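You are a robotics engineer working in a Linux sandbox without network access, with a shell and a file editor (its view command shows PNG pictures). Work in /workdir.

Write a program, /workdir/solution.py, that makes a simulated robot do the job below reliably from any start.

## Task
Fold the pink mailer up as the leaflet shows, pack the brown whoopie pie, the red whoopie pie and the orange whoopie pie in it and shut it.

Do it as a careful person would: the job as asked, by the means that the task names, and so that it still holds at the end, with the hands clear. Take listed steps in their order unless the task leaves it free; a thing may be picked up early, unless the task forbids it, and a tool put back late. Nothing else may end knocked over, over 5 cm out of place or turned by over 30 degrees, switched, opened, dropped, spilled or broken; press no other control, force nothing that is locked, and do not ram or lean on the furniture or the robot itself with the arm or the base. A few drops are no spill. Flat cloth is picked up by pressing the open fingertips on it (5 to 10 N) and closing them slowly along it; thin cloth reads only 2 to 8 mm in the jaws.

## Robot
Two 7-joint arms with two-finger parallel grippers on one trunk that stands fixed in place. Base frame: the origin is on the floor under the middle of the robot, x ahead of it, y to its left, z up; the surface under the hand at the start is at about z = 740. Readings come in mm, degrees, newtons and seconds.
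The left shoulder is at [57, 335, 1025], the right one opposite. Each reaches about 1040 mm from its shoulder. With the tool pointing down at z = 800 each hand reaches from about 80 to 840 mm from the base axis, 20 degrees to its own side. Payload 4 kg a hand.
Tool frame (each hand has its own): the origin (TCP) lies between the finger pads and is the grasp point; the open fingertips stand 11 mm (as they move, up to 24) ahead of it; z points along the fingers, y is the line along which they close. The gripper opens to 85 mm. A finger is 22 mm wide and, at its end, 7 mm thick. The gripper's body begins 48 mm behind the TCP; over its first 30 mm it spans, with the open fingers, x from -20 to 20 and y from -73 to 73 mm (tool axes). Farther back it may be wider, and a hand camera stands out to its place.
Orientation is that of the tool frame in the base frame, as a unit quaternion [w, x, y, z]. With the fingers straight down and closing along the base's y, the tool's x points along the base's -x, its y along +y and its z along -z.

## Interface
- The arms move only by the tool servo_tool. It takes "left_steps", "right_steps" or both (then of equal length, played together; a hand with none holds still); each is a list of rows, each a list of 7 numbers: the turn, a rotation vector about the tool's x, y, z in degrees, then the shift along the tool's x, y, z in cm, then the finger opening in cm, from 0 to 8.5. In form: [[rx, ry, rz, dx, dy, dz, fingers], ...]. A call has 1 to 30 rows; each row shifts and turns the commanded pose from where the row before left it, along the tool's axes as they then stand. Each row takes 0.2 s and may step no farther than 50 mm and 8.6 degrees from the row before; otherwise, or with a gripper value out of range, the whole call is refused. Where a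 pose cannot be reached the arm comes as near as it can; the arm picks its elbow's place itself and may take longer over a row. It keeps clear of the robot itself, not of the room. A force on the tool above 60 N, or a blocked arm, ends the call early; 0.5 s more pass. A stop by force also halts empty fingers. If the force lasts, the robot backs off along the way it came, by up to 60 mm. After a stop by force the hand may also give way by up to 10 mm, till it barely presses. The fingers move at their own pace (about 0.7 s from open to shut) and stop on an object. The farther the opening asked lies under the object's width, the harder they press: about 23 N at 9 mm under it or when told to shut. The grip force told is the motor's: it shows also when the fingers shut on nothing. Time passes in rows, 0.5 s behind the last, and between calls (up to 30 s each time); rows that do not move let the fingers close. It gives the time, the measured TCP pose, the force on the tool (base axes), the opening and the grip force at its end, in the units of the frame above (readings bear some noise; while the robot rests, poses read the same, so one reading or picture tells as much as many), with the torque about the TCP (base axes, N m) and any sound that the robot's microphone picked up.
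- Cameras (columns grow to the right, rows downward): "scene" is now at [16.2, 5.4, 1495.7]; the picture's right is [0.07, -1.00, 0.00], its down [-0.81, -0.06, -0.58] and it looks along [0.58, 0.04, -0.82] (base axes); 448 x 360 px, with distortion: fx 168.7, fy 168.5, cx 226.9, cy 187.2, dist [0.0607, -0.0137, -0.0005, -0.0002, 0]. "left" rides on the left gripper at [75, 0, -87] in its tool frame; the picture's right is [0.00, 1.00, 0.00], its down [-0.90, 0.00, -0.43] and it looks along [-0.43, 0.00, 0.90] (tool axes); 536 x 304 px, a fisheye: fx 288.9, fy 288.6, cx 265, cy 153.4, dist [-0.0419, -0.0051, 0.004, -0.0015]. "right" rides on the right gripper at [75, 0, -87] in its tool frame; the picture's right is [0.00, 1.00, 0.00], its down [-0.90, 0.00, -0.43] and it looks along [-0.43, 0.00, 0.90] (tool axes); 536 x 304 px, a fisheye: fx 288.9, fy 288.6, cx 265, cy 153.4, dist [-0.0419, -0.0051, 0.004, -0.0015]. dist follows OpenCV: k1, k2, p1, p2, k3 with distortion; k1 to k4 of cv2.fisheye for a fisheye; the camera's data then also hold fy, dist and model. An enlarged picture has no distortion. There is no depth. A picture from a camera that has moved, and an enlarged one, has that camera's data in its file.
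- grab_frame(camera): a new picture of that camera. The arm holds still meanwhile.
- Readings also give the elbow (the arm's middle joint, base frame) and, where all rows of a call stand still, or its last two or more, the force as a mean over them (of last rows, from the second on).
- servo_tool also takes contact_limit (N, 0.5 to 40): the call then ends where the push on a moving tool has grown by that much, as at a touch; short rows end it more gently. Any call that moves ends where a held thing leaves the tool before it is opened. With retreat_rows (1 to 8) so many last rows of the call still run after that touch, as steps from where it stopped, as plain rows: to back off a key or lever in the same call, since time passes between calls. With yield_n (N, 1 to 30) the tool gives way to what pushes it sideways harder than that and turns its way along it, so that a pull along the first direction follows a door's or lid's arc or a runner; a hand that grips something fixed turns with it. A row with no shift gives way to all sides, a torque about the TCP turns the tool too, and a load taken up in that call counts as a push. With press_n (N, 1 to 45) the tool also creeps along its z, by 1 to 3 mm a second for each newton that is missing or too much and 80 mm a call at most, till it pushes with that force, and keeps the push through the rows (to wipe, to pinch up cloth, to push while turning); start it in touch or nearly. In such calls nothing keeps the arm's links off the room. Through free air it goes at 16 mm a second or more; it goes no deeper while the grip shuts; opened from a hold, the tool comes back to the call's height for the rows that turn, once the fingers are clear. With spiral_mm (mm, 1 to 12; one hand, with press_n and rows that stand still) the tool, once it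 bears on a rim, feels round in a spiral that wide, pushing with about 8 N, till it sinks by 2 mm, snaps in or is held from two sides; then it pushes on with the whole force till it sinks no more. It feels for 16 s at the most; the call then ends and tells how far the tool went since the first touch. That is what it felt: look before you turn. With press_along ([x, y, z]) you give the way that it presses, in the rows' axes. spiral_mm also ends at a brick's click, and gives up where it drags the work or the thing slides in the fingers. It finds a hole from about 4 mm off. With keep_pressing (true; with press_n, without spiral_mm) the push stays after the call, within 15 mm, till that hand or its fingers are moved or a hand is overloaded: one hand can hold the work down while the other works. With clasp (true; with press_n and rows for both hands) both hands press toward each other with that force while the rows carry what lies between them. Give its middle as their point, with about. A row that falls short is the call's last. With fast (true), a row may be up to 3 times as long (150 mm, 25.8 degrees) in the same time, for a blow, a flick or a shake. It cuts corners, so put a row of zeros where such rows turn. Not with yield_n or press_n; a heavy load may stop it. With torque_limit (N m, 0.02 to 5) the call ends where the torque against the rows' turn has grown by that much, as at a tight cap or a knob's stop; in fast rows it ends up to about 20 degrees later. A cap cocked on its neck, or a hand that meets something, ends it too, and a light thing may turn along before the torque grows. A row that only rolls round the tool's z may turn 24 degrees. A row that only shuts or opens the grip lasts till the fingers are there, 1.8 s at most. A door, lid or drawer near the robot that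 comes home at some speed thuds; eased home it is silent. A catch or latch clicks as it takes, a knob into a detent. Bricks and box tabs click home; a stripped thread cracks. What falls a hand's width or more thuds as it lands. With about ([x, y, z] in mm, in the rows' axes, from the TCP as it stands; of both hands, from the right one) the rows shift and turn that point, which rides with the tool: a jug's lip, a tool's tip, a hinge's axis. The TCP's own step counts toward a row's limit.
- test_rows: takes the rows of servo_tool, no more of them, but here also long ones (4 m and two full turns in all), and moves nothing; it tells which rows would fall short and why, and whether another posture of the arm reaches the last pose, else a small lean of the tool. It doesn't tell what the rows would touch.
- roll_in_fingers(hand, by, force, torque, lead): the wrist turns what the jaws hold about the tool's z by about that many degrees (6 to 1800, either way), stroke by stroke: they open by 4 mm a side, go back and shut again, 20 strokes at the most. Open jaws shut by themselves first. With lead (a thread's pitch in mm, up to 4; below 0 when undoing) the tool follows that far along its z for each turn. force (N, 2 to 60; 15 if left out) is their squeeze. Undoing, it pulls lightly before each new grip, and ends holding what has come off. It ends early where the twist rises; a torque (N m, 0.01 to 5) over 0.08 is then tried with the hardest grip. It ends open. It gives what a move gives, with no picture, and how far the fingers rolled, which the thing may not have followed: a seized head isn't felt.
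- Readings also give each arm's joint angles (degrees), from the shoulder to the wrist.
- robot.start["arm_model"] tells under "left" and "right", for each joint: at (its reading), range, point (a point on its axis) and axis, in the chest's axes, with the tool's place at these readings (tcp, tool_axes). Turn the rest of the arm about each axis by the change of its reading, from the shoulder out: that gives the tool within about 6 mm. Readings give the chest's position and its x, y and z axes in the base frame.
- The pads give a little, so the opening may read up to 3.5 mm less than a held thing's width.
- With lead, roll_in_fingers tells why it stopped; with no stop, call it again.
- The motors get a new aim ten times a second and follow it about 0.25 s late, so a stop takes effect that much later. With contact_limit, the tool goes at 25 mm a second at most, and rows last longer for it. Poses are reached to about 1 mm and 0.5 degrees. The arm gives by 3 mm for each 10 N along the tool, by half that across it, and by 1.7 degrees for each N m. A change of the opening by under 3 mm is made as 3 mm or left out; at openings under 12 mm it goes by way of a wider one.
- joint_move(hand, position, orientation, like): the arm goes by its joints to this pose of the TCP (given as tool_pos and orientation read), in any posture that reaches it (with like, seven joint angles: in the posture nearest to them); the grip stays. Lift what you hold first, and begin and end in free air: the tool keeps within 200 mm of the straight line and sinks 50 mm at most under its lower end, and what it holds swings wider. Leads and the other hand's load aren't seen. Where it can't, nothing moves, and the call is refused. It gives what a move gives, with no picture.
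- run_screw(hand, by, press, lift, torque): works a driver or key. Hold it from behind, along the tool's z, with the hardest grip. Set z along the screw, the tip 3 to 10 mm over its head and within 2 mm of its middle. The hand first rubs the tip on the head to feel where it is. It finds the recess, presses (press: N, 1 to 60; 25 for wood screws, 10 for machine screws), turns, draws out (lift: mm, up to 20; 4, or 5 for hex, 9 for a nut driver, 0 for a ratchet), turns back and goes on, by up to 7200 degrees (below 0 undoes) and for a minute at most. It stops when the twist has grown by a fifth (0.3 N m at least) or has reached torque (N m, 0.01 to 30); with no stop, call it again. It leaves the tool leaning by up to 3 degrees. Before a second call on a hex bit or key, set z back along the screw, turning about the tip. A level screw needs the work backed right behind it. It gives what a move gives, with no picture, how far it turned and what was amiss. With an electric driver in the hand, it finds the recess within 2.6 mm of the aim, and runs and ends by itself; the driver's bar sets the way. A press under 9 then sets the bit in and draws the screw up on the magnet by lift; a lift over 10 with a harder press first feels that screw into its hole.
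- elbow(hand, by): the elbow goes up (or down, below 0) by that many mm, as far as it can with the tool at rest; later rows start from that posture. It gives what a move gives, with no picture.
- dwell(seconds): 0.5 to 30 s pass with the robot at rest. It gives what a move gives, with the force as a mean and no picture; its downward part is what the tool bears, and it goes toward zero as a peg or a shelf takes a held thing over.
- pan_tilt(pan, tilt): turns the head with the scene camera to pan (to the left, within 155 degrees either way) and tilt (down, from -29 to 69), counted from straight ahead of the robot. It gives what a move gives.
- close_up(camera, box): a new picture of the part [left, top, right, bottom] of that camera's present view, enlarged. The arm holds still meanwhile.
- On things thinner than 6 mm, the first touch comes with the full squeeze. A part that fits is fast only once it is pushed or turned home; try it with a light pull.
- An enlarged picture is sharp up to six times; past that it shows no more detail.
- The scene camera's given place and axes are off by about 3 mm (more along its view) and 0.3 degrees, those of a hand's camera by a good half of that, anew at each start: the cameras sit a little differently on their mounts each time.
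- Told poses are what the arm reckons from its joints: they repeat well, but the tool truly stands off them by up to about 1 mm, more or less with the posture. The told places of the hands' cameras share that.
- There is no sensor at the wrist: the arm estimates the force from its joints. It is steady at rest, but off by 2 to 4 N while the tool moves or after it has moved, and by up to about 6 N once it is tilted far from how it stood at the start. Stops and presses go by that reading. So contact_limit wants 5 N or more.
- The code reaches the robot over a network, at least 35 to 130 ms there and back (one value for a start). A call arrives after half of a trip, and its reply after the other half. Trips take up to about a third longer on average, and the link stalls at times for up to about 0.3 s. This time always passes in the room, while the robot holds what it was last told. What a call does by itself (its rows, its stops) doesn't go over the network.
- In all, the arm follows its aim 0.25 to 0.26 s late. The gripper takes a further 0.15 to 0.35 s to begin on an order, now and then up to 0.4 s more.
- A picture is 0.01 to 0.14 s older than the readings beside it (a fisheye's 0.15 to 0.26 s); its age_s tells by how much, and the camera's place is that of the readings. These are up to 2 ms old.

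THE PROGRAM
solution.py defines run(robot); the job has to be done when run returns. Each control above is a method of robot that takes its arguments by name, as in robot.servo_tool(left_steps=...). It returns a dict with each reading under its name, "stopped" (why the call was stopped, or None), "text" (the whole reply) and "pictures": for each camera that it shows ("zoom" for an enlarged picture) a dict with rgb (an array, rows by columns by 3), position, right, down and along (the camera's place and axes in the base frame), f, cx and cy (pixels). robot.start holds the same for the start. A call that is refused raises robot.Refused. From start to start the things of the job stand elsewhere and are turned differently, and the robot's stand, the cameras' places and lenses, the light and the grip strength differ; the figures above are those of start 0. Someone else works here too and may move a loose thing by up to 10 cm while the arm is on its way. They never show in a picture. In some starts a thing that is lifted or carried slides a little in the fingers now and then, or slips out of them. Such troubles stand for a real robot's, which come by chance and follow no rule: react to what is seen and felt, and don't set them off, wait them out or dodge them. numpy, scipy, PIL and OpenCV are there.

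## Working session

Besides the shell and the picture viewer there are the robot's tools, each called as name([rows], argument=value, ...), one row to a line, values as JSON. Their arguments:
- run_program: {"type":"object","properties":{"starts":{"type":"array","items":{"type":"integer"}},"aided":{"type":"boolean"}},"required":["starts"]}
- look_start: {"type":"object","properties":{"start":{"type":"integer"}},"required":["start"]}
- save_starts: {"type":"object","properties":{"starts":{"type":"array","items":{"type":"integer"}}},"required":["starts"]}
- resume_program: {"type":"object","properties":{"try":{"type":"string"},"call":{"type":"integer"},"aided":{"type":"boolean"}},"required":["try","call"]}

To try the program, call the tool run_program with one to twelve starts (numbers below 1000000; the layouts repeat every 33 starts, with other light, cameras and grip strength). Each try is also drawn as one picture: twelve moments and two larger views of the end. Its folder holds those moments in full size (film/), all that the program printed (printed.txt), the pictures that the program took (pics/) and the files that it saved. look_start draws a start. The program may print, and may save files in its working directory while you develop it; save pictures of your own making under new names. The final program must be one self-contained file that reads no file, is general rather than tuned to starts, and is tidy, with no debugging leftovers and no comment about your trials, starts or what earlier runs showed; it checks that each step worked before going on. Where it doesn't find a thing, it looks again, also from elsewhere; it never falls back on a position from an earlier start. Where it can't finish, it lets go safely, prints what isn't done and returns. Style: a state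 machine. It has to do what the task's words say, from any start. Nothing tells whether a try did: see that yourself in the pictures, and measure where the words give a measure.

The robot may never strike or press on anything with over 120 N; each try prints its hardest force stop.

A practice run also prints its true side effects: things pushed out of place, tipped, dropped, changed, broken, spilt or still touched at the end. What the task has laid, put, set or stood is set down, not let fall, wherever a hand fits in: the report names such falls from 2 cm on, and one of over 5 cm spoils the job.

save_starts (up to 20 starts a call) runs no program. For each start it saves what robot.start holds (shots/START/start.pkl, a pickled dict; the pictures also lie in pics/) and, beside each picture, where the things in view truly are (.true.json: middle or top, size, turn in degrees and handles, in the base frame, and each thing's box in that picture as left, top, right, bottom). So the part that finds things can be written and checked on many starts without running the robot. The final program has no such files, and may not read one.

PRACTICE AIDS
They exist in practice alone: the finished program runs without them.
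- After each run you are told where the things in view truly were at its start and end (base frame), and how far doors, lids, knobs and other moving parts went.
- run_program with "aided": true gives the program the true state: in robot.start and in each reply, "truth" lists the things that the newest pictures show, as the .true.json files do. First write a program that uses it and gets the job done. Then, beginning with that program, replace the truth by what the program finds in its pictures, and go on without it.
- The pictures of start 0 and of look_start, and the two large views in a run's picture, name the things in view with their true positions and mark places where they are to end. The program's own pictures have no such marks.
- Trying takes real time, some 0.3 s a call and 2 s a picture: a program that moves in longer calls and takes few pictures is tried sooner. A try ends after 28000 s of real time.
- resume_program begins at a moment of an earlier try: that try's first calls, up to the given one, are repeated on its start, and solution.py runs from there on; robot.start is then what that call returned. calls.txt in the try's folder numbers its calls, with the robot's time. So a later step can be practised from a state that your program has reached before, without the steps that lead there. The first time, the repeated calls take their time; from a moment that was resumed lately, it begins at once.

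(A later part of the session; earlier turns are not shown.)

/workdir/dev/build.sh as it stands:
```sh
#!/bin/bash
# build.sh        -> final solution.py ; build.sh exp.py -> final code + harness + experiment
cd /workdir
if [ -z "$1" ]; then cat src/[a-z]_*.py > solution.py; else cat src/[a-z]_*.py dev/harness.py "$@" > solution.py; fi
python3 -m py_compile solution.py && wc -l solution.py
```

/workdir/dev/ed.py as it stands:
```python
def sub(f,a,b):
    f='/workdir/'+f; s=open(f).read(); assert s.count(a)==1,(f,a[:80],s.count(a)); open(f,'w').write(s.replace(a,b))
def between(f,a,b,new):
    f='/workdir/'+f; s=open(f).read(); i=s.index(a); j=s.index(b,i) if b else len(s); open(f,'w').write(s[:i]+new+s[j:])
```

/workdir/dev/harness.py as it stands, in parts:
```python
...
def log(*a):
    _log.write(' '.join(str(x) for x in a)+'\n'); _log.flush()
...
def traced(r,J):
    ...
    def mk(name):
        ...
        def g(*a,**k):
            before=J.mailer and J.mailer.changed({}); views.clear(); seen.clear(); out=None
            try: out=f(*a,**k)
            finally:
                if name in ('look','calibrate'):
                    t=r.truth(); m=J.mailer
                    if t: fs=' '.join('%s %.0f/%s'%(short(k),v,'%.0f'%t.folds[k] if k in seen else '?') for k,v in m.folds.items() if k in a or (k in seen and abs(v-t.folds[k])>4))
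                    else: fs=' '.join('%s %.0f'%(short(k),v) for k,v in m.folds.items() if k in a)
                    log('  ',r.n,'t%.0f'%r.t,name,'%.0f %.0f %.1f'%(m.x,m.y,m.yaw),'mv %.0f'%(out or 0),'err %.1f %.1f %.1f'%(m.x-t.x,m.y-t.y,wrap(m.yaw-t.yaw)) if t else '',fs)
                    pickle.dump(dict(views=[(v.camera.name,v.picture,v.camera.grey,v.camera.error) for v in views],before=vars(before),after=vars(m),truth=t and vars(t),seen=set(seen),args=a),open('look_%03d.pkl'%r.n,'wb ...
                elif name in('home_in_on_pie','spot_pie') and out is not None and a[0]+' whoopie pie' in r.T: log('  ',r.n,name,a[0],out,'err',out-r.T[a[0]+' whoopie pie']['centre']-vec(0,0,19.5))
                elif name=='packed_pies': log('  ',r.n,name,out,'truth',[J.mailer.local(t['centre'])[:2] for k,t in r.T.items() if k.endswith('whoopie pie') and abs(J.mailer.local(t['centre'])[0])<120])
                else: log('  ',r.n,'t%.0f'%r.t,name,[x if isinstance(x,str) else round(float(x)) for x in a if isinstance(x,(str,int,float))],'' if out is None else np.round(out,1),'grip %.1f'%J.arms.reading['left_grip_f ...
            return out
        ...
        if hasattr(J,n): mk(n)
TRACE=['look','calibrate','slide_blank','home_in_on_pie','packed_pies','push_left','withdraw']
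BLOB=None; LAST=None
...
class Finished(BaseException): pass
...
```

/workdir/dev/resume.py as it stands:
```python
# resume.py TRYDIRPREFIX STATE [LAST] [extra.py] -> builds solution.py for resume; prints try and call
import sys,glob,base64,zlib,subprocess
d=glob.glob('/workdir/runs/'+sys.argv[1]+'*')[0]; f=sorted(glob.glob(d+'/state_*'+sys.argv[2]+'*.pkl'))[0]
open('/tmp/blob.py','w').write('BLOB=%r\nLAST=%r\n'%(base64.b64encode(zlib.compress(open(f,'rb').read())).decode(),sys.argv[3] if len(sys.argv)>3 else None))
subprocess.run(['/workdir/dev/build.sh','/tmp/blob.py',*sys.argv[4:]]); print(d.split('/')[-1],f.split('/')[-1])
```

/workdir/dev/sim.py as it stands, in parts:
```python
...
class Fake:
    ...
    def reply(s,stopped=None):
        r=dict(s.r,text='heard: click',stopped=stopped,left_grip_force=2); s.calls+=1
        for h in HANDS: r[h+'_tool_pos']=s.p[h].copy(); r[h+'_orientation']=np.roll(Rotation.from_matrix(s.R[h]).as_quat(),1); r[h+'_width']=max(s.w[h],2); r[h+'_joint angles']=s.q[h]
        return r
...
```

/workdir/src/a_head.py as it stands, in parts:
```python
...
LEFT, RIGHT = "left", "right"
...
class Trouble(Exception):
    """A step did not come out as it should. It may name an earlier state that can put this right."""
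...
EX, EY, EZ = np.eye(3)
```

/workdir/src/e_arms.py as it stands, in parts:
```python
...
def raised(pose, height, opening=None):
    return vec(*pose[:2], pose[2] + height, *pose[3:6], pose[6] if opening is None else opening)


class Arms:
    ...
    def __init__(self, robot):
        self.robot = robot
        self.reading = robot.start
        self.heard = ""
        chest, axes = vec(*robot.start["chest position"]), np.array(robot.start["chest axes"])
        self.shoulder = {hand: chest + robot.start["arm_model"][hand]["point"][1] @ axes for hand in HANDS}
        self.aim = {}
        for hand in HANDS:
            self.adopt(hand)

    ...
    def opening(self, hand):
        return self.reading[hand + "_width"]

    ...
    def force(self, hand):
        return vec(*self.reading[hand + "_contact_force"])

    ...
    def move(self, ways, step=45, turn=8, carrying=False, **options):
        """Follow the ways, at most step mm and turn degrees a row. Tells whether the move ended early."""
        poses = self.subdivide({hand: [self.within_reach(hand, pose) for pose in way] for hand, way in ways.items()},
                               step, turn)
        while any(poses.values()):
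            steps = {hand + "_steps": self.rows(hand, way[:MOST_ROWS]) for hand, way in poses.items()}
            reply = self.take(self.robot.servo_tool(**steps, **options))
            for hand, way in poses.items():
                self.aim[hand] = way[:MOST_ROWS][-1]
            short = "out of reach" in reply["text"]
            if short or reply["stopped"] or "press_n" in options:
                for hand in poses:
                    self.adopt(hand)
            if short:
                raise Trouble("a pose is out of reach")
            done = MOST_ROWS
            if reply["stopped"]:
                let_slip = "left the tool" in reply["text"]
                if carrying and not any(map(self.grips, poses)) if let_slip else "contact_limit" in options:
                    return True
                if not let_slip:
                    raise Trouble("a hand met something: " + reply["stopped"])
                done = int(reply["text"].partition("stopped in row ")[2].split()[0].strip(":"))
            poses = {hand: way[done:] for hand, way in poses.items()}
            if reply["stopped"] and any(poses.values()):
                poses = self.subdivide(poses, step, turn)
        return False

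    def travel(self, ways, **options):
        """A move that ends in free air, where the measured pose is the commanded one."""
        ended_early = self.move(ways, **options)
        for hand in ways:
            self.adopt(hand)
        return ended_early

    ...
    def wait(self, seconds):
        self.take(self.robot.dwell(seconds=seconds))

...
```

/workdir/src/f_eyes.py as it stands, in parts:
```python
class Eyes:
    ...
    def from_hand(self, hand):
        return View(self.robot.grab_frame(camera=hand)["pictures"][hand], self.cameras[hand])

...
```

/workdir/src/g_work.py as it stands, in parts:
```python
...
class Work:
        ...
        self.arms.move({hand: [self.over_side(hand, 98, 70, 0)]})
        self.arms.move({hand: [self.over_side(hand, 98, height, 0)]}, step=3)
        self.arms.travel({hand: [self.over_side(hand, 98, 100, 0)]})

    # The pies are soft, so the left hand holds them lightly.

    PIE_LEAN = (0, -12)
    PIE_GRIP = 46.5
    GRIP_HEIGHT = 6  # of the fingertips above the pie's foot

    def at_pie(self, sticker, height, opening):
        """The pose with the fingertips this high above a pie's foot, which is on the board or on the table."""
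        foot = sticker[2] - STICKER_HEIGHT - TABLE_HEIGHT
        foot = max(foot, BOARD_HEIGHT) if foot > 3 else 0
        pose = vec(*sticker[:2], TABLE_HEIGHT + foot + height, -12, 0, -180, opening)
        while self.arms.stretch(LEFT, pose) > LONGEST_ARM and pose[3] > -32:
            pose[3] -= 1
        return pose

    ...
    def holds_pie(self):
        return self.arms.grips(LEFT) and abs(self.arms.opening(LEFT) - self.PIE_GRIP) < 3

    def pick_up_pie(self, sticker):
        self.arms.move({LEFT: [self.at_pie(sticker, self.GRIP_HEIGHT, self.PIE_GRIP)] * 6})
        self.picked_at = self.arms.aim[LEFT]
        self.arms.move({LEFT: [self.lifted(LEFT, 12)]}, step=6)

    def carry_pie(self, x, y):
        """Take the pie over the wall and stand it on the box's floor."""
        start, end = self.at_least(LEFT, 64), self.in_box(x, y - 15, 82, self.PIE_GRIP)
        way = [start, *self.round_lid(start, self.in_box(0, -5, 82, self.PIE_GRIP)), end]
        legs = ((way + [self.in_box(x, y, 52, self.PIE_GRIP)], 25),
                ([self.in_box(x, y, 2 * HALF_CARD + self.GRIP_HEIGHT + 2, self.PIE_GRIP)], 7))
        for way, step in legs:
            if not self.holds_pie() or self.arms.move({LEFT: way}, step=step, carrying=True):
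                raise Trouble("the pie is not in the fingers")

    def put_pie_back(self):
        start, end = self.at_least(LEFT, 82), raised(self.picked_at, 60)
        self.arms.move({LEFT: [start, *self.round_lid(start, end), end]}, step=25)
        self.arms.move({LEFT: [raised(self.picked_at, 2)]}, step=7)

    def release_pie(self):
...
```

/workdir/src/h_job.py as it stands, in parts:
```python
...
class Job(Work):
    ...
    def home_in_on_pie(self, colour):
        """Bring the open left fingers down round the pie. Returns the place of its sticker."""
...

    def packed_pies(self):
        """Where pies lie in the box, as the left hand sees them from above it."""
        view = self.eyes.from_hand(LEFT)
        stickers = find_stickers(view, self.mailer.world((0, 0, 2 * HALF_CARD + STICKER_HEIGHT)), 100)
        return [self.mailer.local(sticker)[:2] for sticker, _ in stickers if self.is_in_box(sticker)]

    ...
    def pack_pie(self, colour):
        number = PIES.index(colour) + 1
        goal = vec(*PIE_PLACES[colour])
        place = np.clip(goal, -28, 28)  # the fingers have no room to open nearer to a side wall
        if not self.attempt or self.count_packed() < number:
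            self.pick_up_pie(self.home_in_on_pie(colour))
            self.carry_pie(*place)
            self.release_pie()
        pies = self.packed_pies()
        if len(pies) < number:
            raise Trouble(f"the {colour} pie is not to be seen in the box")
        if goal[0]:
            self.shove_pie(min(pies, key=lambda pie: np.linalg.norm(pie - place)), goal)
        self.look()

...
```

```bash
cd /workdir && python3 - <<'E'
import sys; sys.path.insert(0,'dev')
from ed import *
sub('src/e_arms.py','''        self.heard = ""
        chest''','''        self.heard = ""
        self.felt_slip = False
        chest''')
sub('src/e_arms.py','''                let_slip = "left the tool" in reply["text"]
                if carrying and not any(map(self.grips, poses)) if let_slip else "contact_limit" in options:
                    return True
                if not let_slip:
                    raise Trouble("a hand met something: " + reply["stopped"])
                done''','''                if "left the tool" not in reply["text"]:
                    if "contact_limit" in options:
                        return True
                    raise Trouble("a hand met something: " + reply["stopped"])
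                self.felt_slip = True
                if carrying and not any(map(self.grips, poses)):
                    return True
                done''')
between('src/g_work.py','    def pick_up_pie(self, sticker):','    def carry_pie','''    def lift_pie(self, sticker):
        """Grip the pie and lift it a little. Tells whether it is held and has not been felt to slip."""
        self.picked_at = self.at_pie(sticker, self.GRIP_HEIGHT, self.PIE_GRIP)
        self.arms.felt_slip = False
        for way in ([self.picked_at] * 6, [raised(self.picked_at, self.FIRST_LIFT)]):
            self.arms.move({LEFT: way}, step=6, carrying=True)
            if self.arms.felt_slip:
                return False
        return self.holds_pie()

    def set_pie_down(self):
        """Stand the pie where it was picked, and open the fingers round it."""
        self.arms.move({LEFT: [self.picked_at] + [raised(self.picked_at, 0, 70)] * 4}, step=7)

''')
sub('src/g_work.py','''        self.arms.move({LEFT: [raised(self.picked_at, 2)]}, step=7)
''','''        self.set_pie_down()
''')
sub('src/g_work.py','''above the pie's foot
''','''above the pie's foot
    FIRST_LIFT = 12
''')
sub('src/h_job.py','''    def packed_pies(self):''','''    def pick_up_pie(self, colour):
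        """Lift the pie and see that it has come along. If it has slipped, set it down and grip it anew."""
        sticker = self.home_in_on_pie(colour)
        for _ in range(6):
            if self.lift_pie(sticker):
                expected = sticker + self.FIRST_LIFT * EZ
                seen = measure_sticker(self.eyes.from_hand(LEFT), expected, 8)
                if seen is not None and seen[2] > expected[2] - 4:
                    return
            self.set_pie_down()
            sticker = measure_sticker(self.eyes.from_hand(LEFT), sticker, 10)
            if sticker is None:
                break
        raise Trouble(f"the {colour} pie does not stay in the fingers")

    def packed_pies(self):''')
sub('src/h_job.py','self.pick_up_pie(self.home_in_on_pie(colour))','self.pick_up_pie(colour)')
sub('dev/harness.py','''TRACE=['look',''','''TRACE=['lift_pie','look',''')
sub('dev/harness.py',"""'grip %.1f'%J.arms.reading['left_grip_force'] if name=='grip_height' else ''""","""'w %.1f grip %.1f'%(J.arms.opening(LEFT),J.arms.reading['left_grip_force']) if name=='lift_pie' else ''""")
E
cat > dev/x5.py <<'E'
_ms=measure_sticker
def measure_sticker(view,guess,span):
    out=_ms(view,guess,span)
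    if span==8: log('     seen',None if out is None else out-guess)
    return out
E
python3 dev/resume.py 074_start90 pack_the_red "pack the orange" dev/x5.py
```

```text
1973 solution.py
074_start90 state_316_pack_the_red_pie.pkl
```

resume_program(try="074_start90", call=316, aided=true)

```text
start 90: the program ran to its end; ended at 751 s after 134 calls; force stops 0; side effects: none; picture: runs/076_start90/film.png
truly, at the start (base frame, mm): pink mailer middle [544.0, -195.0, 741.0], turned -117.0 degrees; brown whoopie pie middle [658.0, 238.0, 766.0], turned -170.0 degrees; pink mailer inside top [547.0, -197.0, 743.0], turned -117.0 degrees; red whoopie pie middle [581.0, 203.0, 766.0], turned -156.0 degrees; orange whoopie pie middle [504.0, 169.0, 766.0], turned -142.0 degrees; pink mailer front wall middle [472.0, -159.0, 741.0], turned to 0.0 degrees (shut 90.0, open 0.0); pink mailer right outer wall middle [484.0, -313.0, 741.0], turned to -0.0 degrees (shut 90.0, open 0.0); pink mailer right front ear middle [418.0, -269.0, 741.0], turned to -0.0 degrees (shut 90.0, open 0.0); pink mailer right wall top middle [469.0, -342.0, 741.0], turned to -0.0 degrees (shut 90.0, open 0.0); serving board middle [581.0, 203.0, 745.0], turned -156.0 degrees; pink mailer back wall middle [616.0, -232.0, 741.0], turned to -0.0 degrees (shut 90.0, open 0.0); pink mailer right back ear middle [559.0, -340.0, 741.0], turned to 0.0 degrees (shut 90.0, open 0.0); pink mailer right inner wall middle [455.0, -370.0, 741.0], turned to -0.0 degrees (shut 90.0, open 0.0); pink mailer left front ear middle [529.0, -50.0, 741.0], turned to -0.0 degrees (shut 90.0, open 0.0); pink mailer left outer wall middle [604.0, -77.0, 741.0], turned to -0.0 degrees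 (shut 90.0, open 0.0); pink mailer right lid wing middle [635.0, -369.0, 741.0], turned to 0.0 degrees (shut 90.0, open 0.0)
truly, at the end (base frame, mm): pink mailer middle [508.0, -179.0, 741.0], turned -92.0 degrees; brown whoopie pie middle [529.0, -123.0, 759.0], turned -170.0 degrees; pink mailer inside top [512.0, -179.0, 743.0], turned -92.0 degrees; red whoopie pie middle [582.0, 196.0, 766.0], turned -154.0 degrees; orange whoopie pie middle [504.0, 169.0, 766.0], turned -142.0 degrees; pink mailer right wall top middle [504.0, -279.0, 799.0], turned to 93.0 degrees (shut 90.0, open 0.0); pink mailer right lid wing middle [575.0, -294.0, 846.0], turned to 0.9 degrees (shut 90.0, open 0.0); pink mailer right outer wall middle [504.0, -282.0, 771.0], turned to 89.5 degrees (shut 90.0, open 0.0); pink mailer right inner wall middle [504.0, -275.0, 771.0], turned to 86.2 degrees (shut 90.0, open 0.0); pink mailer tuck flap middle [607.0, -182.0, 916.0], turned to 0.9 degrees (shut 90.0, open 0.0); pink mailer front wall middle [456.0, -177.0, 770.0], turned to 89.3 degrees (shut 90.0, open 0.0); pink mailer lid middle [579.0, -181.0, 846.0], turned to -21.1 degrees (shut 90.0, open 0.0); pink mailer back wall middle [560.0, -181.0, 771.0], turned to 89.2 degrees (shut 90.0, open 0.0); berry cream round middle [670.0, 428.0, 750.0], turned 90.0 degrees; serving board middle [581.0, 203.0, 745.0], turned -156.0 degrees; vanilla cream round middle [671.0, 512.0, 750.0], turned 90.0 degrees
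truly, parts that move: pink mailer front wall turns from 90 (shut) to 0 (open) degrees: 0 at the start, 0 to 89.3 on the way, 89.3 at the end; pink mailer right outer wall turns from 90 (shut) to 0 (open) degrees: -0 at the start, -0 to 89.5 on the way, 89.5 at the end; pink mailer right front ear turns from 90 (shut) to 0 (open) degrees: -0 at the start, -0 to -0 on the way, -0 at the end; pink mailer right wall top turns from 90 (shut) to 0 (open) degrees: -0 at the start, -0 to 93 on the way, 93 at the end; pink mailer back wall turns from 90 (shut) to 0 (open) degrees: -0 at the start, -0 to 89.2 on the way, 89.2 at the end; pink mailer right back ear turns from 90 (shut) to 0 (open) degrees: 0 at the start, 0 to 0 on the way, 0 at the end; pink mailer right inner wall turns from 90 (shut) to 0 (open) degrees: -0 at the start, -0 to 86.2 on the way, 86.2 at the end; pink mailer left front ear turns from 90 (shut) to 0 (open) degrees: -0 at the start, -0 to 89.4 on the way, 89.4 at the end
Could not pack the red pie: Cannot cast ufunc 'multiply' output from dtype('float64') to dtype('bool') with casting rule 'same_kind'
Could not pack the red pie: Cannot cast ufunc 'multiply' output from dtype('float64') to dtype('bool') with casting rule 'same_kind'
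Could not pack the red pie: Cannot cast ufunc 'multiply' output from dtype('float64') to dtype('bool') with casting rule 'same_kind'
Could not pack the red pie: Cannot cast ufunc 'multiply' output from dtype('float64') to dtype('bool') with casting rule 'same_kind'
Could not pack the red pie: Cannot cast ufunc 'multiply' output from dtype('float64') to dtype('bool') with casting rule 'same_kind'
Could not pack the red pie: Cannot cast ufunc 'multiply' output from dtype('float64') to dtype('bool') with casting rule 'same_kind'
Not done: pack the red pie; pack the orange pie; turn the left wing in; turn the right wing in; crease the flap; lower the lid; tuck the flap in; press the lid shut
```

```bash
cd /workdir && cat $(ls -d runs/07*|tail -1)/log.txt | cut -c1-130
```

```text
316 t547 == pack the red pie
   322 home_in_on_pie red [579.9 203.7 785.8] err [-1.1  0.7  0.3]
   call 323 servo_tool ['stopped in row 6 (left hand): the held thing left the tool; the commanded pose is now the measured one']
PRINT Could not pack the red pie: Cannot cast ufunc 'multiply' output from dtype('float64') to dtype('bool') with casting rule 'sa
   call 324 servo_tool ['stopped in row 5 (left hand): the held thing left the tool; the commanded pose is now the measured one']
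   334 t575 withdraw []  
334 t575 == pack the red pie
   337 t575 look 509 -179 -92.4 mv 1 err 1.3 -0.1 -0.1 Rt 83/93
   339 packed_pies [array([-56.9,  20.6])] truth [array([-56.8,  17.4])]
   348 home_in_on_pie red [580.3 196.1 785.3] err [-0.7  1.1 -0.2]
   call 349 servo_tool ['stopped in row 6 (left hand): the held thing left the tool; the commanded pose is now the measured one']
PRINT Could not pack the red pie: Cannot cast ufunc 'multiply' output from dtype('float64') to dtype('bool') with casting rule 'sa
   357 t611 withdraw []  
357 t611 == pack the red pie
   360 t611 look 509 -179 -92.4 mv 0 err 1.4 -0.1 -0.1 Rt 83/93
   362 packed_pies [array([-55.9,  19.7])] truth [array([-56.9,  17.2])]
   371 home_in_on_pie red [580.7 196.5 785.3] err [-0.3  1.5 -0.2]
   call 372 servo_tool ['stopped in row 6 (left hand): the held thing left the tool; the commanded pose is now the measured one']
PRINT Could not pack the red pie: Cannot cast ufunc 'multiply' output from dtype('float64') to dtype('bool') with casting rule 'sa
   380 t645 withdraw []  
380 t645 == pack the red pie
   383 t645 look 509 -179 -92.4 mv 0 err 1.3 -0.1 -0.1 Rt 83/93
   385 packed_pies [array([-56.9,  19.6])] truth [array([-56.9,  17.3])]
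   394 home_in_on_pie red [581.1 196.7 784.9] err [-0.9  1.7 -0.6]
   call 395 servo_tool ['stopped in row 6 (left hand): the held thing left the tool; the commanded pose is now the measured one']
PRINT Could not pack the red pie: Cannot cast ufunc 'multiply' output from dtype('float64') to dtype('bool') with casting rule 'sa
   403 t680 withdraw []  
403 t680 == pack the red pie
   406 t680 look 509 -179 -92.4 mv 0 err 1.3 -0.0 -0.1 Rt 83/93
   408 packed_pies [array([-56.8,  18.6])] truth [array([-56.8,  17.3])]
   417 home_in_on_pie red [582.  195.9 784.9] err [ 0.   0.9 -0.6]
   call 418 servo_tool ['stopped in row 6 (left hand): the held thing left the tool; the commanded pose is now the measured one']
PRINT Could not pack the red pie: Cannot cast ufunc 'multiply' output from dtype('float64') to dtype('bool') with casting rule 'sa
   426 t716 withdraw []  
426 t716 == pack the red pie
   429 t716 look 509 -179 -92.4 mv 0 err 1.3 -0.1 -0.1 Rt 83/93
   431 packed_pies [array([-56.9,  19.6])] truth [array([-56.8,  17.3])]
   440 home_in_on_pie red [581.5 196.1 785.1] err [-0.5  1.1 -0.4]
   call 441 servo_tool ['stopped in row 6 (left hand): the held thing left the tool; the commanded pose is now the measured one']
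PRINT Could not pack the red pie: Cannot cast ufunc 'multiply' output from dtype('float64') to dtype('bool') with casting rule 'sa
   call 442 servo_tool ['stopped in row 3 (left hand): the held thing left the tool; the commanded pose is now the measured one']
   450 t751 withdraw []  
PRINT Not done: pack the red pie; pack the orange pie; turn the left wing in; turn the right wing in; crease the flap; lower the l
```

```bash
cd /workdir && sed -i "s/'' if out is None else np.round(out,1)/'' if out is None else np.round(out*1,1)/" dev/harness.py && cat > dev/x4.py <<'E'
def HOOK(name,J,r):
    A=J.arms
    st=J.home_in_on_pie('red')
    def trial(tag,h=6,ws=(46.5,)*6,dhead=0,lean=-12):
        nonlocal st
        def P(w):
            p=J.at_pie(st,h,w); p[5]+=dhead; p[3]=lean; return p
        A.travel({LEFT:[P(70)]},step=7); A.felt_slip=False
        A.move({LEFT:[P(w) for w in ws]}); s=[]
        for k in range(5):
            if k: A.wait(0.5)
            s.append('%.1f/%.1f'%(A.opening(LEFT),A.reading['left_grip_force']))
        log(tag,'S' if A.felt_slip else '-',' '.join(s),'Fz %.1f'%A.force(LEFT)[2])
        A.move({LEFT:[P(70)]*4}); A.travel({LEFT:[J.at_pie(st,6,70)]},step=7)
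        m=measure_sticker(J.eyes.from_hand(LEFT),st,10); st=st if m is None else m
    slow=(60,60,56,56,53,53,49.5,49.5,46.5,46.5,46.5,46.5)
    trial('base'); trial('base'); trial('slow',ws=slow); trial('base'); trial('h10',h=10); trial('h3.5',h=3.5); trial('base')
    trial('head10',dhead=10); trial('lean0',lean=0); trial('w44',ws=(44,)*6); trial('w49',ws=(49,)*6); trial('base')
    raise Finished()
E
python3 dev/resume.py 074_start90 pack_the_red none dev/x4.py
```

```text
1987 solution.py
074_start90 state_316_pack_the_red_pie.pkl
```

resume_program(try="074_start90", call=316, aided=true)

```text
start 90: the program ran to its end; ended at 671 s after 114 calls; force stops 0; side effects: none; picture: runs/077_start90/film.png
truly, at the start (base frame, mm): pink mailer middle [544.0, -195.0, 741.0], turned -117.0 degrees; brown whoopie pie middle [658.0, 238.0, 766.0], turned -170.0 degrees; pink mailer inside top [547.0, -197.0, 743.0], turned -117.0 degrees; red whoopie pie middle [581.0, 203.0, 766.0], turned -156.0 degrees; orange whoopie pie middle [504.0, 169.0, 766.0], turned -142.0 degrees; pink mailer front wall middle [472.0, -159.0, 741.0], turned to 0.0 degrees (shut 90.0, open 0.0); pink mailer right outer wall middle [484.0, -313.0, 741.0], turned to -0.0 degrees (shut 90.0, open 0.0); pink mailer right front ear middle [418.0, -269.0, 741.0], turned to -0.0 degrees (shut 90.0, open 0.0); pink mailer right wall top middle [469.0, -342.0, 741.0], turned to -0.0 degrees (shut 90.0, open 0.0); serving board middle [581.0, 203.0, 745.0], turned -156.0 degrees; pink mailer back wall middle [616.0, -232.0, 741.0], turned to -0.0 degrees (shut 90.0, open 0.0); pink mailer right back ear middle [559.0, -340.0, 741.0], turned to 0.0 degrees (shut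 90.0, open 0.0); pink mailer right inner wall middle [455.0, -370.0, 741.0], turned to -0.0 degrees (shut 90.0, open 0.0); pink mailer left front ear middle [529.0, -50.0, 741.0], turned to -0.0 degrees (shut 90.0, open 0.0); pink mailer left outer wall middle [604.0, -77.0, 741.0], turned to -0.0 degrees (shut 90.0, open 0.0); pink mailer right lid wing middle [635.0, -369.0, 741.0], turned to 0.0 degrees (shut 90.0, open 0.0)
truly, at the end (base frame, mm): pink mailer middle [508.0, -179.0, 741.0], turned -92.0 degrees; brown whoopie pie middle [529.0, -123.0, 759.0], turned -170.0 degrees; pink mailer inside top [512.0, -179.0, 743.0], turned -92.0 degrees; red whoopie pie middle [586.0, 201.0, 766.0], turned -160.0 degrees; orange whoopie pie middle [504.0, 169.0, 766.0], turned -142.0 degrees; serving board middle [581.0, 203.0, 745.0], turned -156.0 degrees; berry cream round middle [670.0, 428.0, 750.0], turned 90.0 degrees; pink mailer left lid wing middle [583.0, -68.0, 846.0], turned to 1.1 degrees (shut 90.0, open 0.0); pink mailer left back ear middle [541.0, -80.0, 769.0], turned to 89.4 degrees (shut 90.0, open 0.0); pink mailer left outer wall middle [512.0, -75.0, 771.0], turned to 89.5 degrees (shut 90.0, open 0.0); vanilla cream round middle [754.0, 428.0, 750.0], turned 90.0 degrees; pink mailer left wall top middle [512.0, -79.0, 800.0], turned to 89.5 degrees (shut 90.0, open 0.0); pink mailer left inner wall middle [511.0, -82.0, 771.0], turned to 89.8 degrees (shut 90.0, open 0.0); pink mailer right wall top middle [504.0, -279.0, 799.0], turned to 93.0 degrees (shut 90.0, open 0.0); pink mailer right lid wing middle [575.0, -294.0, 846.0], turned to 0.9 degrees (shut 90.0, open 0.0); small lined tray middle [755.0, 470.0, 744.0], turned -90.0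 degrees
truly, parts that move: pink mailer front wall turns from 90 (shut) to 0 (open) degrees: 0 at the start, 0 to 89.3 on the way, 89.3 at the end; pink mailer right outer wall turns from 90 (shut) to 0 (open) degrees: -0 at the start, -0 to 89.5 on the way, 89.5 at the end; pink mailer right front ear turns from 90 (shut) to 0 (open) degrees: -0 at the start, -0 to -0 on the way, -0 at the end; pink mailer right wall top turns from 90 (shut) to 0 (open) degrees: -0 at the start, -0 to 93 on the way, 93 at the end; pink mailer back wall turns from 90 (shut) to 0 (open) degrees: -0 at the start, -0 to 89.2 on the way, 89.2 at the end; pink mailer right back ear turns from 90 (shut) to 0 (open) degrees: 0 at the start, 0 to 0 on the way, 0 at the end; pink mailer right inner wall turns from 90 (shut) to 0 (open) degrees: -0 at the start, -0 to 86.2 on the way, 86.2 at the end; pink mailer left front ear turns from 90 (shut) to 0 (open) degrees: -0 at the start, -0 to -0 on the way, -0 at the end
```

```bash
cd /workdir && grep -v "call " $(ls -d runs/07*|tail -1)/log.txt | cut -c1-130
```

```text
316 t547 == pack the red pie
   322 home_in_on_pie red [580.1 204.1 785.2] err [-0.9  1.1 -0.3]
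base S 51.3/0.8 47.9/0.1 47.6/2.7 49.3/6.2 56.4/0.1 Fz 0.3
base S 50.0/5.3 43.2/12.0 47.3/6.4 50.3/1.1 43.9/0.0 Fz 0.1
slow S 47.9/2.6 47.9/2.8 47.9/2.8 47.9/2.8 47.9/2.8 Fz -0.6
base S 48.3/7.3 43.5/0.1 47.3/4.6 56.4/0.1 45.2/16.0 Fz 1.6
h10 S 50.7/3.5 45.9/17.7 47.3/6.5 54.1/1.4 42.8/10.9 Fz 2.0
h3.5 S 54.7/1.6 43.2/12.2 47.9/6.6 43.2/11.2 48.3/6.9 Fz 1.4
base S 50.7/0.2 47.3/12.1 49.0/7.4 52.0/0.0 45.6/16.1 Fz 3.9
head10 S 47.9/5.0 56.4/0.1 47.6/2.5 47.6/2.5 47.6/2.7 Fz 1.1
lean0 S 49.6/9.5 44.9/0.1 46.2/4.7 50.0/0.3 43.5/0.1 Fz 0.6
w44 S 47.3/11.0 45.6/4.5 45.6/4.8 45.6/4.7 45.6/4.8 Fz 0.2
w49 S 50.0/1.9 49.6/1.0 49.6/1.9 49.6/1.0 49.6/1.4 Fz -0.5
base S 50.0/1.3 42.8/11.1 47.3/1.9 49.0/0.1 47.3/2.9 Fz 0.8
```

```bash
cd /workdir && python3 - <<'E'
import sys; sys.path.insert(0,'dev')
from ed import *
sub('src/e_arms.py','''        self.felt_slip = False
''','')
sub('src/e_arms.py','''                self.felt_slip = True
''','')
between('src/g_work.py','    def lift_pie(self, sticker):','    def set_pie_down','''    def lift_pie(self, sticker):
        self.picked_at = self.at_pie(sticker, self.GRIP_HEIGHT, self.PIE_GRIP)
        self.arms.move({LEFT: [self.picked_at] * 6})
        self.arms.move({LEFT: [raised(self.picked_at, self.FIRST_LIFT)]}, step=6)

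''')
between('src/h_job.py','    def pick_up_pie(self, colour):','    def packed_pies','''    def pick_up_pie(self, colour):
        """Lift the pie a little and see that it has come along. If it has slipped, set it down and grip it anew."""
        sticker = self.home_in_on_pie(colour)
        for _ in range(4):
            self.lift_pie(sticker)
            expected = sticker + self.FIRST_LIFT * EZ
            seen = measure_sticker(self.eyes.from_hand(LEFT), expected, 8)
            if self.holds_pie() and seen is not None and seen[2] > expected[2] - 4:
                return
            self.set_pie_down()
            sticker = measure_sticker(self.eyes.from_hand(LEFT), sticker, 10)
            if sticker is None:
                break
        raise Trouble(f"the {colour} pie does not stay in the fingers")

''')
E
python3 dev/resume.py 074_start90 pack_the_red "pack the orange" dev/x5.py
```

```text
1966 solution.py
074_start90 state_316_pack_the_red_pie.pkl
```

resume_program(try="074_start90", call=316, aided=true)

```text
start 90: the program ran to its end; ended at 715 s after 133 calls; force stops 0; side effects: none; picture: runs/078_start90/film.png
truly, at the start (base frame, mm): pink mailer middle [544.0, -195.0, 741.0], turned -117.0 degrees; brown whoopie pie middle [658.0, 238.0, 766.0], turned -170.0 degrees; pink mailer inside top [547.0, -197.0, 743.0], turned -117.0 degrees; red whoopie pie middle [581.0, 203.0, 766.0], turned -156.0 degrees; orange whoopie pie middle [504.0, 169.0, 766.0], turned -142.0 degrees; pink mailer front wall middle [472.0, -159.0, 741.0], turned to 0.0 degrees (shut 90.0, open 0.0); pink mailer right outer wall middle [484.0, -313.0, 741.0], turned to -0.0 degrees (shut 90.0, open 0.0); pink mailer right front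 ear middle [418.0, -269.0, 741.0], turned to -0.0 degrees (shut 90.0, open 0.0); pink mailer right wall top middle [469.0, -342.0, 741.0], turned to -0.0 degrees (shut 90.0, open 0.0); serving board middle [581.0, 203.0, 745.0], turned -156.0 degrees; pink mailer back wall middle [616.0, -232.0, 741.0], turned to -0.0 degrees (shut 90.0, open 0.0); pink mailer right back ear middle [559.0, -340.0, 741.0], turned to 0.0 degrees (shut 90.0, open 0.0); pink mailer right inner wall middle [455.0, -370.0, 741.0], turned to -0.0 degrees (shut 90.0, open 0.0); pink mailer left front ear middle [529.0, -50.0, 741.0], turned to -0.0 degrees (shut 90.0, open 0.0); pink mailer left outer wall middle [604.0, -77.0, 741.0], turned to -0.0 degrees (shut 90.0, open 0.0); pink mailer right lid wing middle [635.0, -369.0, 741.0], turned to 0.0 degrees (shut 90.0, open 0.0)
truly, at the end (base frame, mm): pink mailer middle [508.0, -179.0, 741.0], turned -92.0 degrees; brown whoopie pie middle [529.0, -123.0, 759.0], turned -170.0 degrees; pink mailer inside top [512.0, -179.0, 743.0], turned -92.0 degrees; red whoopie pie middle [526.0, -237.0, 759.0], turned -149.0 degrees; orange whoopie pie middle [501.0, -180.0, 759.0], turned -149.0 degrees; pink mailer lid middle [579.0, -181.0, 846.0], turned to -21.1 degrees (shut 90.0, open 0.0); pink mailer front wall middle [456.0, -177.0, 770.0], turned to 89.3 degrees (shut 90.0, open 0.0); pink mailer back wall middle [560.0, -181.0, 771.0], turned to 89.2 degrees (shut 90.0, open 0.0); pink mailer right wall top middle [504.0, -279.0, 799.0], turned to 93.0 degrees (shut 90.0, open 0.0); pink mailer left wall top middle [512.0, -79.0, 800.0], turned to 89.5 degrees (shut 90.0, open 0.0); pink mailer tuck flap middle [606.0, -182.0, 916.0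], turned to 0.9 degrees (shut 90.0, open 0.0); pink mailer right inner wall middle [504.0, -275.0, 771.0], turned to 86.2 degrees (shut 90.0, open 0.0); pink mailer left inner wall middle [511.0, -82.0, 771.0], turned to 89.8 degrees (shut 90.0, open 0.0); pink mailer right outer wall middle [504.0, -282.0, 771.0], turned to 89.5 degrees (shut 90.0, open 0.0); pink mailer left front ear middle [482.0, -78.0, 769.0], turned to 89.4 degrees (shut 90.0, open 0.0); pink mailer left outer wall middle [512.0, -75.0, 771.0], turned to 89.5 degrees (shut 90.0, open 0.0)
truly, parts that move: pink mailer front wall turns from 90 (shut) to 0 (open) degrees: 0 at the start, 0 to 89.3 on the way, 89.3 at the end; pink mailer right outer wall turns from 90 (shut) to 0 (open) degrees: -0 at the start, -0 to 89.5 on the way, 89.5 at the end; pink mailer right front ear turns from 90 (shut) to 0 (open) degrees: -0 at the start, -0 to -0 on the way, -0 at the end; pink mailer right wall top turns from 90 (shut) to 0 (open) degrees: -0 at the start, -0 to 93 on the way, 93 at the end; pink mailer back wall turns from 90 (shut) to 0 (open) degrees: -0 at the start, -0 to 89.2 on the way, 89.2 at the end; pink mailer right back ear turns from 90 (shut) to 0 (open) degrees: 0 at the start, 0 to 0 on the way, 0 at the end; pink mailer right inner wall turns from 90 (shut) to 0 (open) degrees: -0 at the start, -0 to 86.2 on the way, 86.2 at the end; pink mailer left front ear turns from 90 (shut) to 0 (open) degrees: -0 at the start, -0 to 89.4 on the way, 89.4 at the end
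Could not pack the red pie: the red pie does not stay in the fingers
Could not pack the orange pie: the orange pie does not stay in the fingers
```

```bash
cd /workdir && cat $(ls -d runs/07*|tail -1)/log.txt | cut -c1-90
```

```text
316 t547 == pack the red pie
   322 home_in_on_pie red [579.9 203.9 785.4] err [-1.1  0.9 -0.1]
   call 323 servo_tool ['stopped in row 6 (left hand): the held thing left the tool; the c
   call 324 servo_tool ['stopped in row 2 (left hand): the held thing left the tool; the c
   324 t557 lift_pie []  w 49.0 grip 5.2
     seen None
   call 328 servo_tool ['stopped in row 6 (left hand): the held thing left the tool; the c
   329 t563 lift_pie []  w 56.8 grip 0.1
     seen None
   call 333 servo_tool ['stopped in row 6 (left hand): the held thing left the tool; the c
   call 334 servo_tool ['stopped in row 3 (left hand): the held thing left the tool; the c
   334 t569 lift_pie []  w 53.7 grip 1.9
     seen None
   call 338 servo_tool ['stopped in row 6 (left hand): the held thing left the tool; the c
   call 339 servo_tool ['stopped in row 3 (left hand): the held thing left the tool; the c
   339 t575 lift_pie []  w 48.3 grip 7.3
     seen None
PRINT Could not pack the red pie: the red pie does not stay in the fingers
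   350 t590 withdraw []  
350 t590 == pack the red pie
   353 t590 look 509 -179 -92.4 mv 1 err 1.2 -0.0 -0.1 Rt 83/93
   355 packed_pies [array([-55.8,  18.7])] truth [array([-56.8,  17.4])]
   364 home_in_on_pie red [583.3 201.1 785.3] err [-0.7  0.1 -0.2]
   366 t612 lift_pie []  w 47.6 grip 3.0
     seen [ 5.5 -0.2 -4. ]
   373 packed_pies [array([28.1, 21.2]), array([-56.8,  18.6])] truth [array([-56.8,  17.4
   379 t631 look 510 -179 -92.3 mv 1 err 2.3 -0.3 0.0 Lt 84/90 Rt 83/93
379 t631 == pack the orange pie
   385 home_in_on_pie orange [503.9 170.  785.4] err [-0.1  1.  -0.1]
   387 t640 lift_pie []  w 45.6 grip 3.8
     seen [11.8  0.2 -9.4]
   392 t645 lift_pie []  w 45.6 grip 4.3
     seen [10.4  0.2 -7.7]
   397 t650 lift_pie []  w 47.3 grip 2.6
     seen [ 6.3  0.2 -4.7]
   call 401 servo_tool ['stopped in row 6 (left hand): the held thing left the tool; the c
   call 402 servo_tool ['stopped in row 3 (left hand): the held thing left the tool; the c
   402 t655 lift_pie []  w 56.4 grip 0.1
     seen None
PRINT Could not pack the orange pie: the orange pie does not stay in the fingers
   413 t671 withdraw []  
413 t671 == pack the orange pie
   416 t671 look 509 -179 -92.4 mv 1 err 1.4 -0.1 -0.1 Rt 83/93
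   418 packed_pies [array([56.2, 19.4]), array([-56.9,  19.6])] truth [array([-56.9,  17.3
   427 home_in_on_pie orange [505.8 171.7 785. ] err [-1.2  0.7 -0.5]
   429 t694 lift_pie []  w 45.6 grip 4.1
     seen [ 9.7 -0.2 -7.5]
   434 t699 lift_pie []  w 47.6 grip 2.1
     seen [ 6.1 -0.2 -4.3]
   439 t704 lift_pie []  w 47.6 grip 2.1
     seen [ 5.5 -0.4 -3.5]
   446 packed_pies [array([56.2, 19.4]), array([-56.8,  18.6]), array([ 0.3, -7. ])] truth
   449 t715 look 510 -179 -92.3 mv 1 err 1.8 -0.2 0.0 Lt 84/90 Rt 83/93
```

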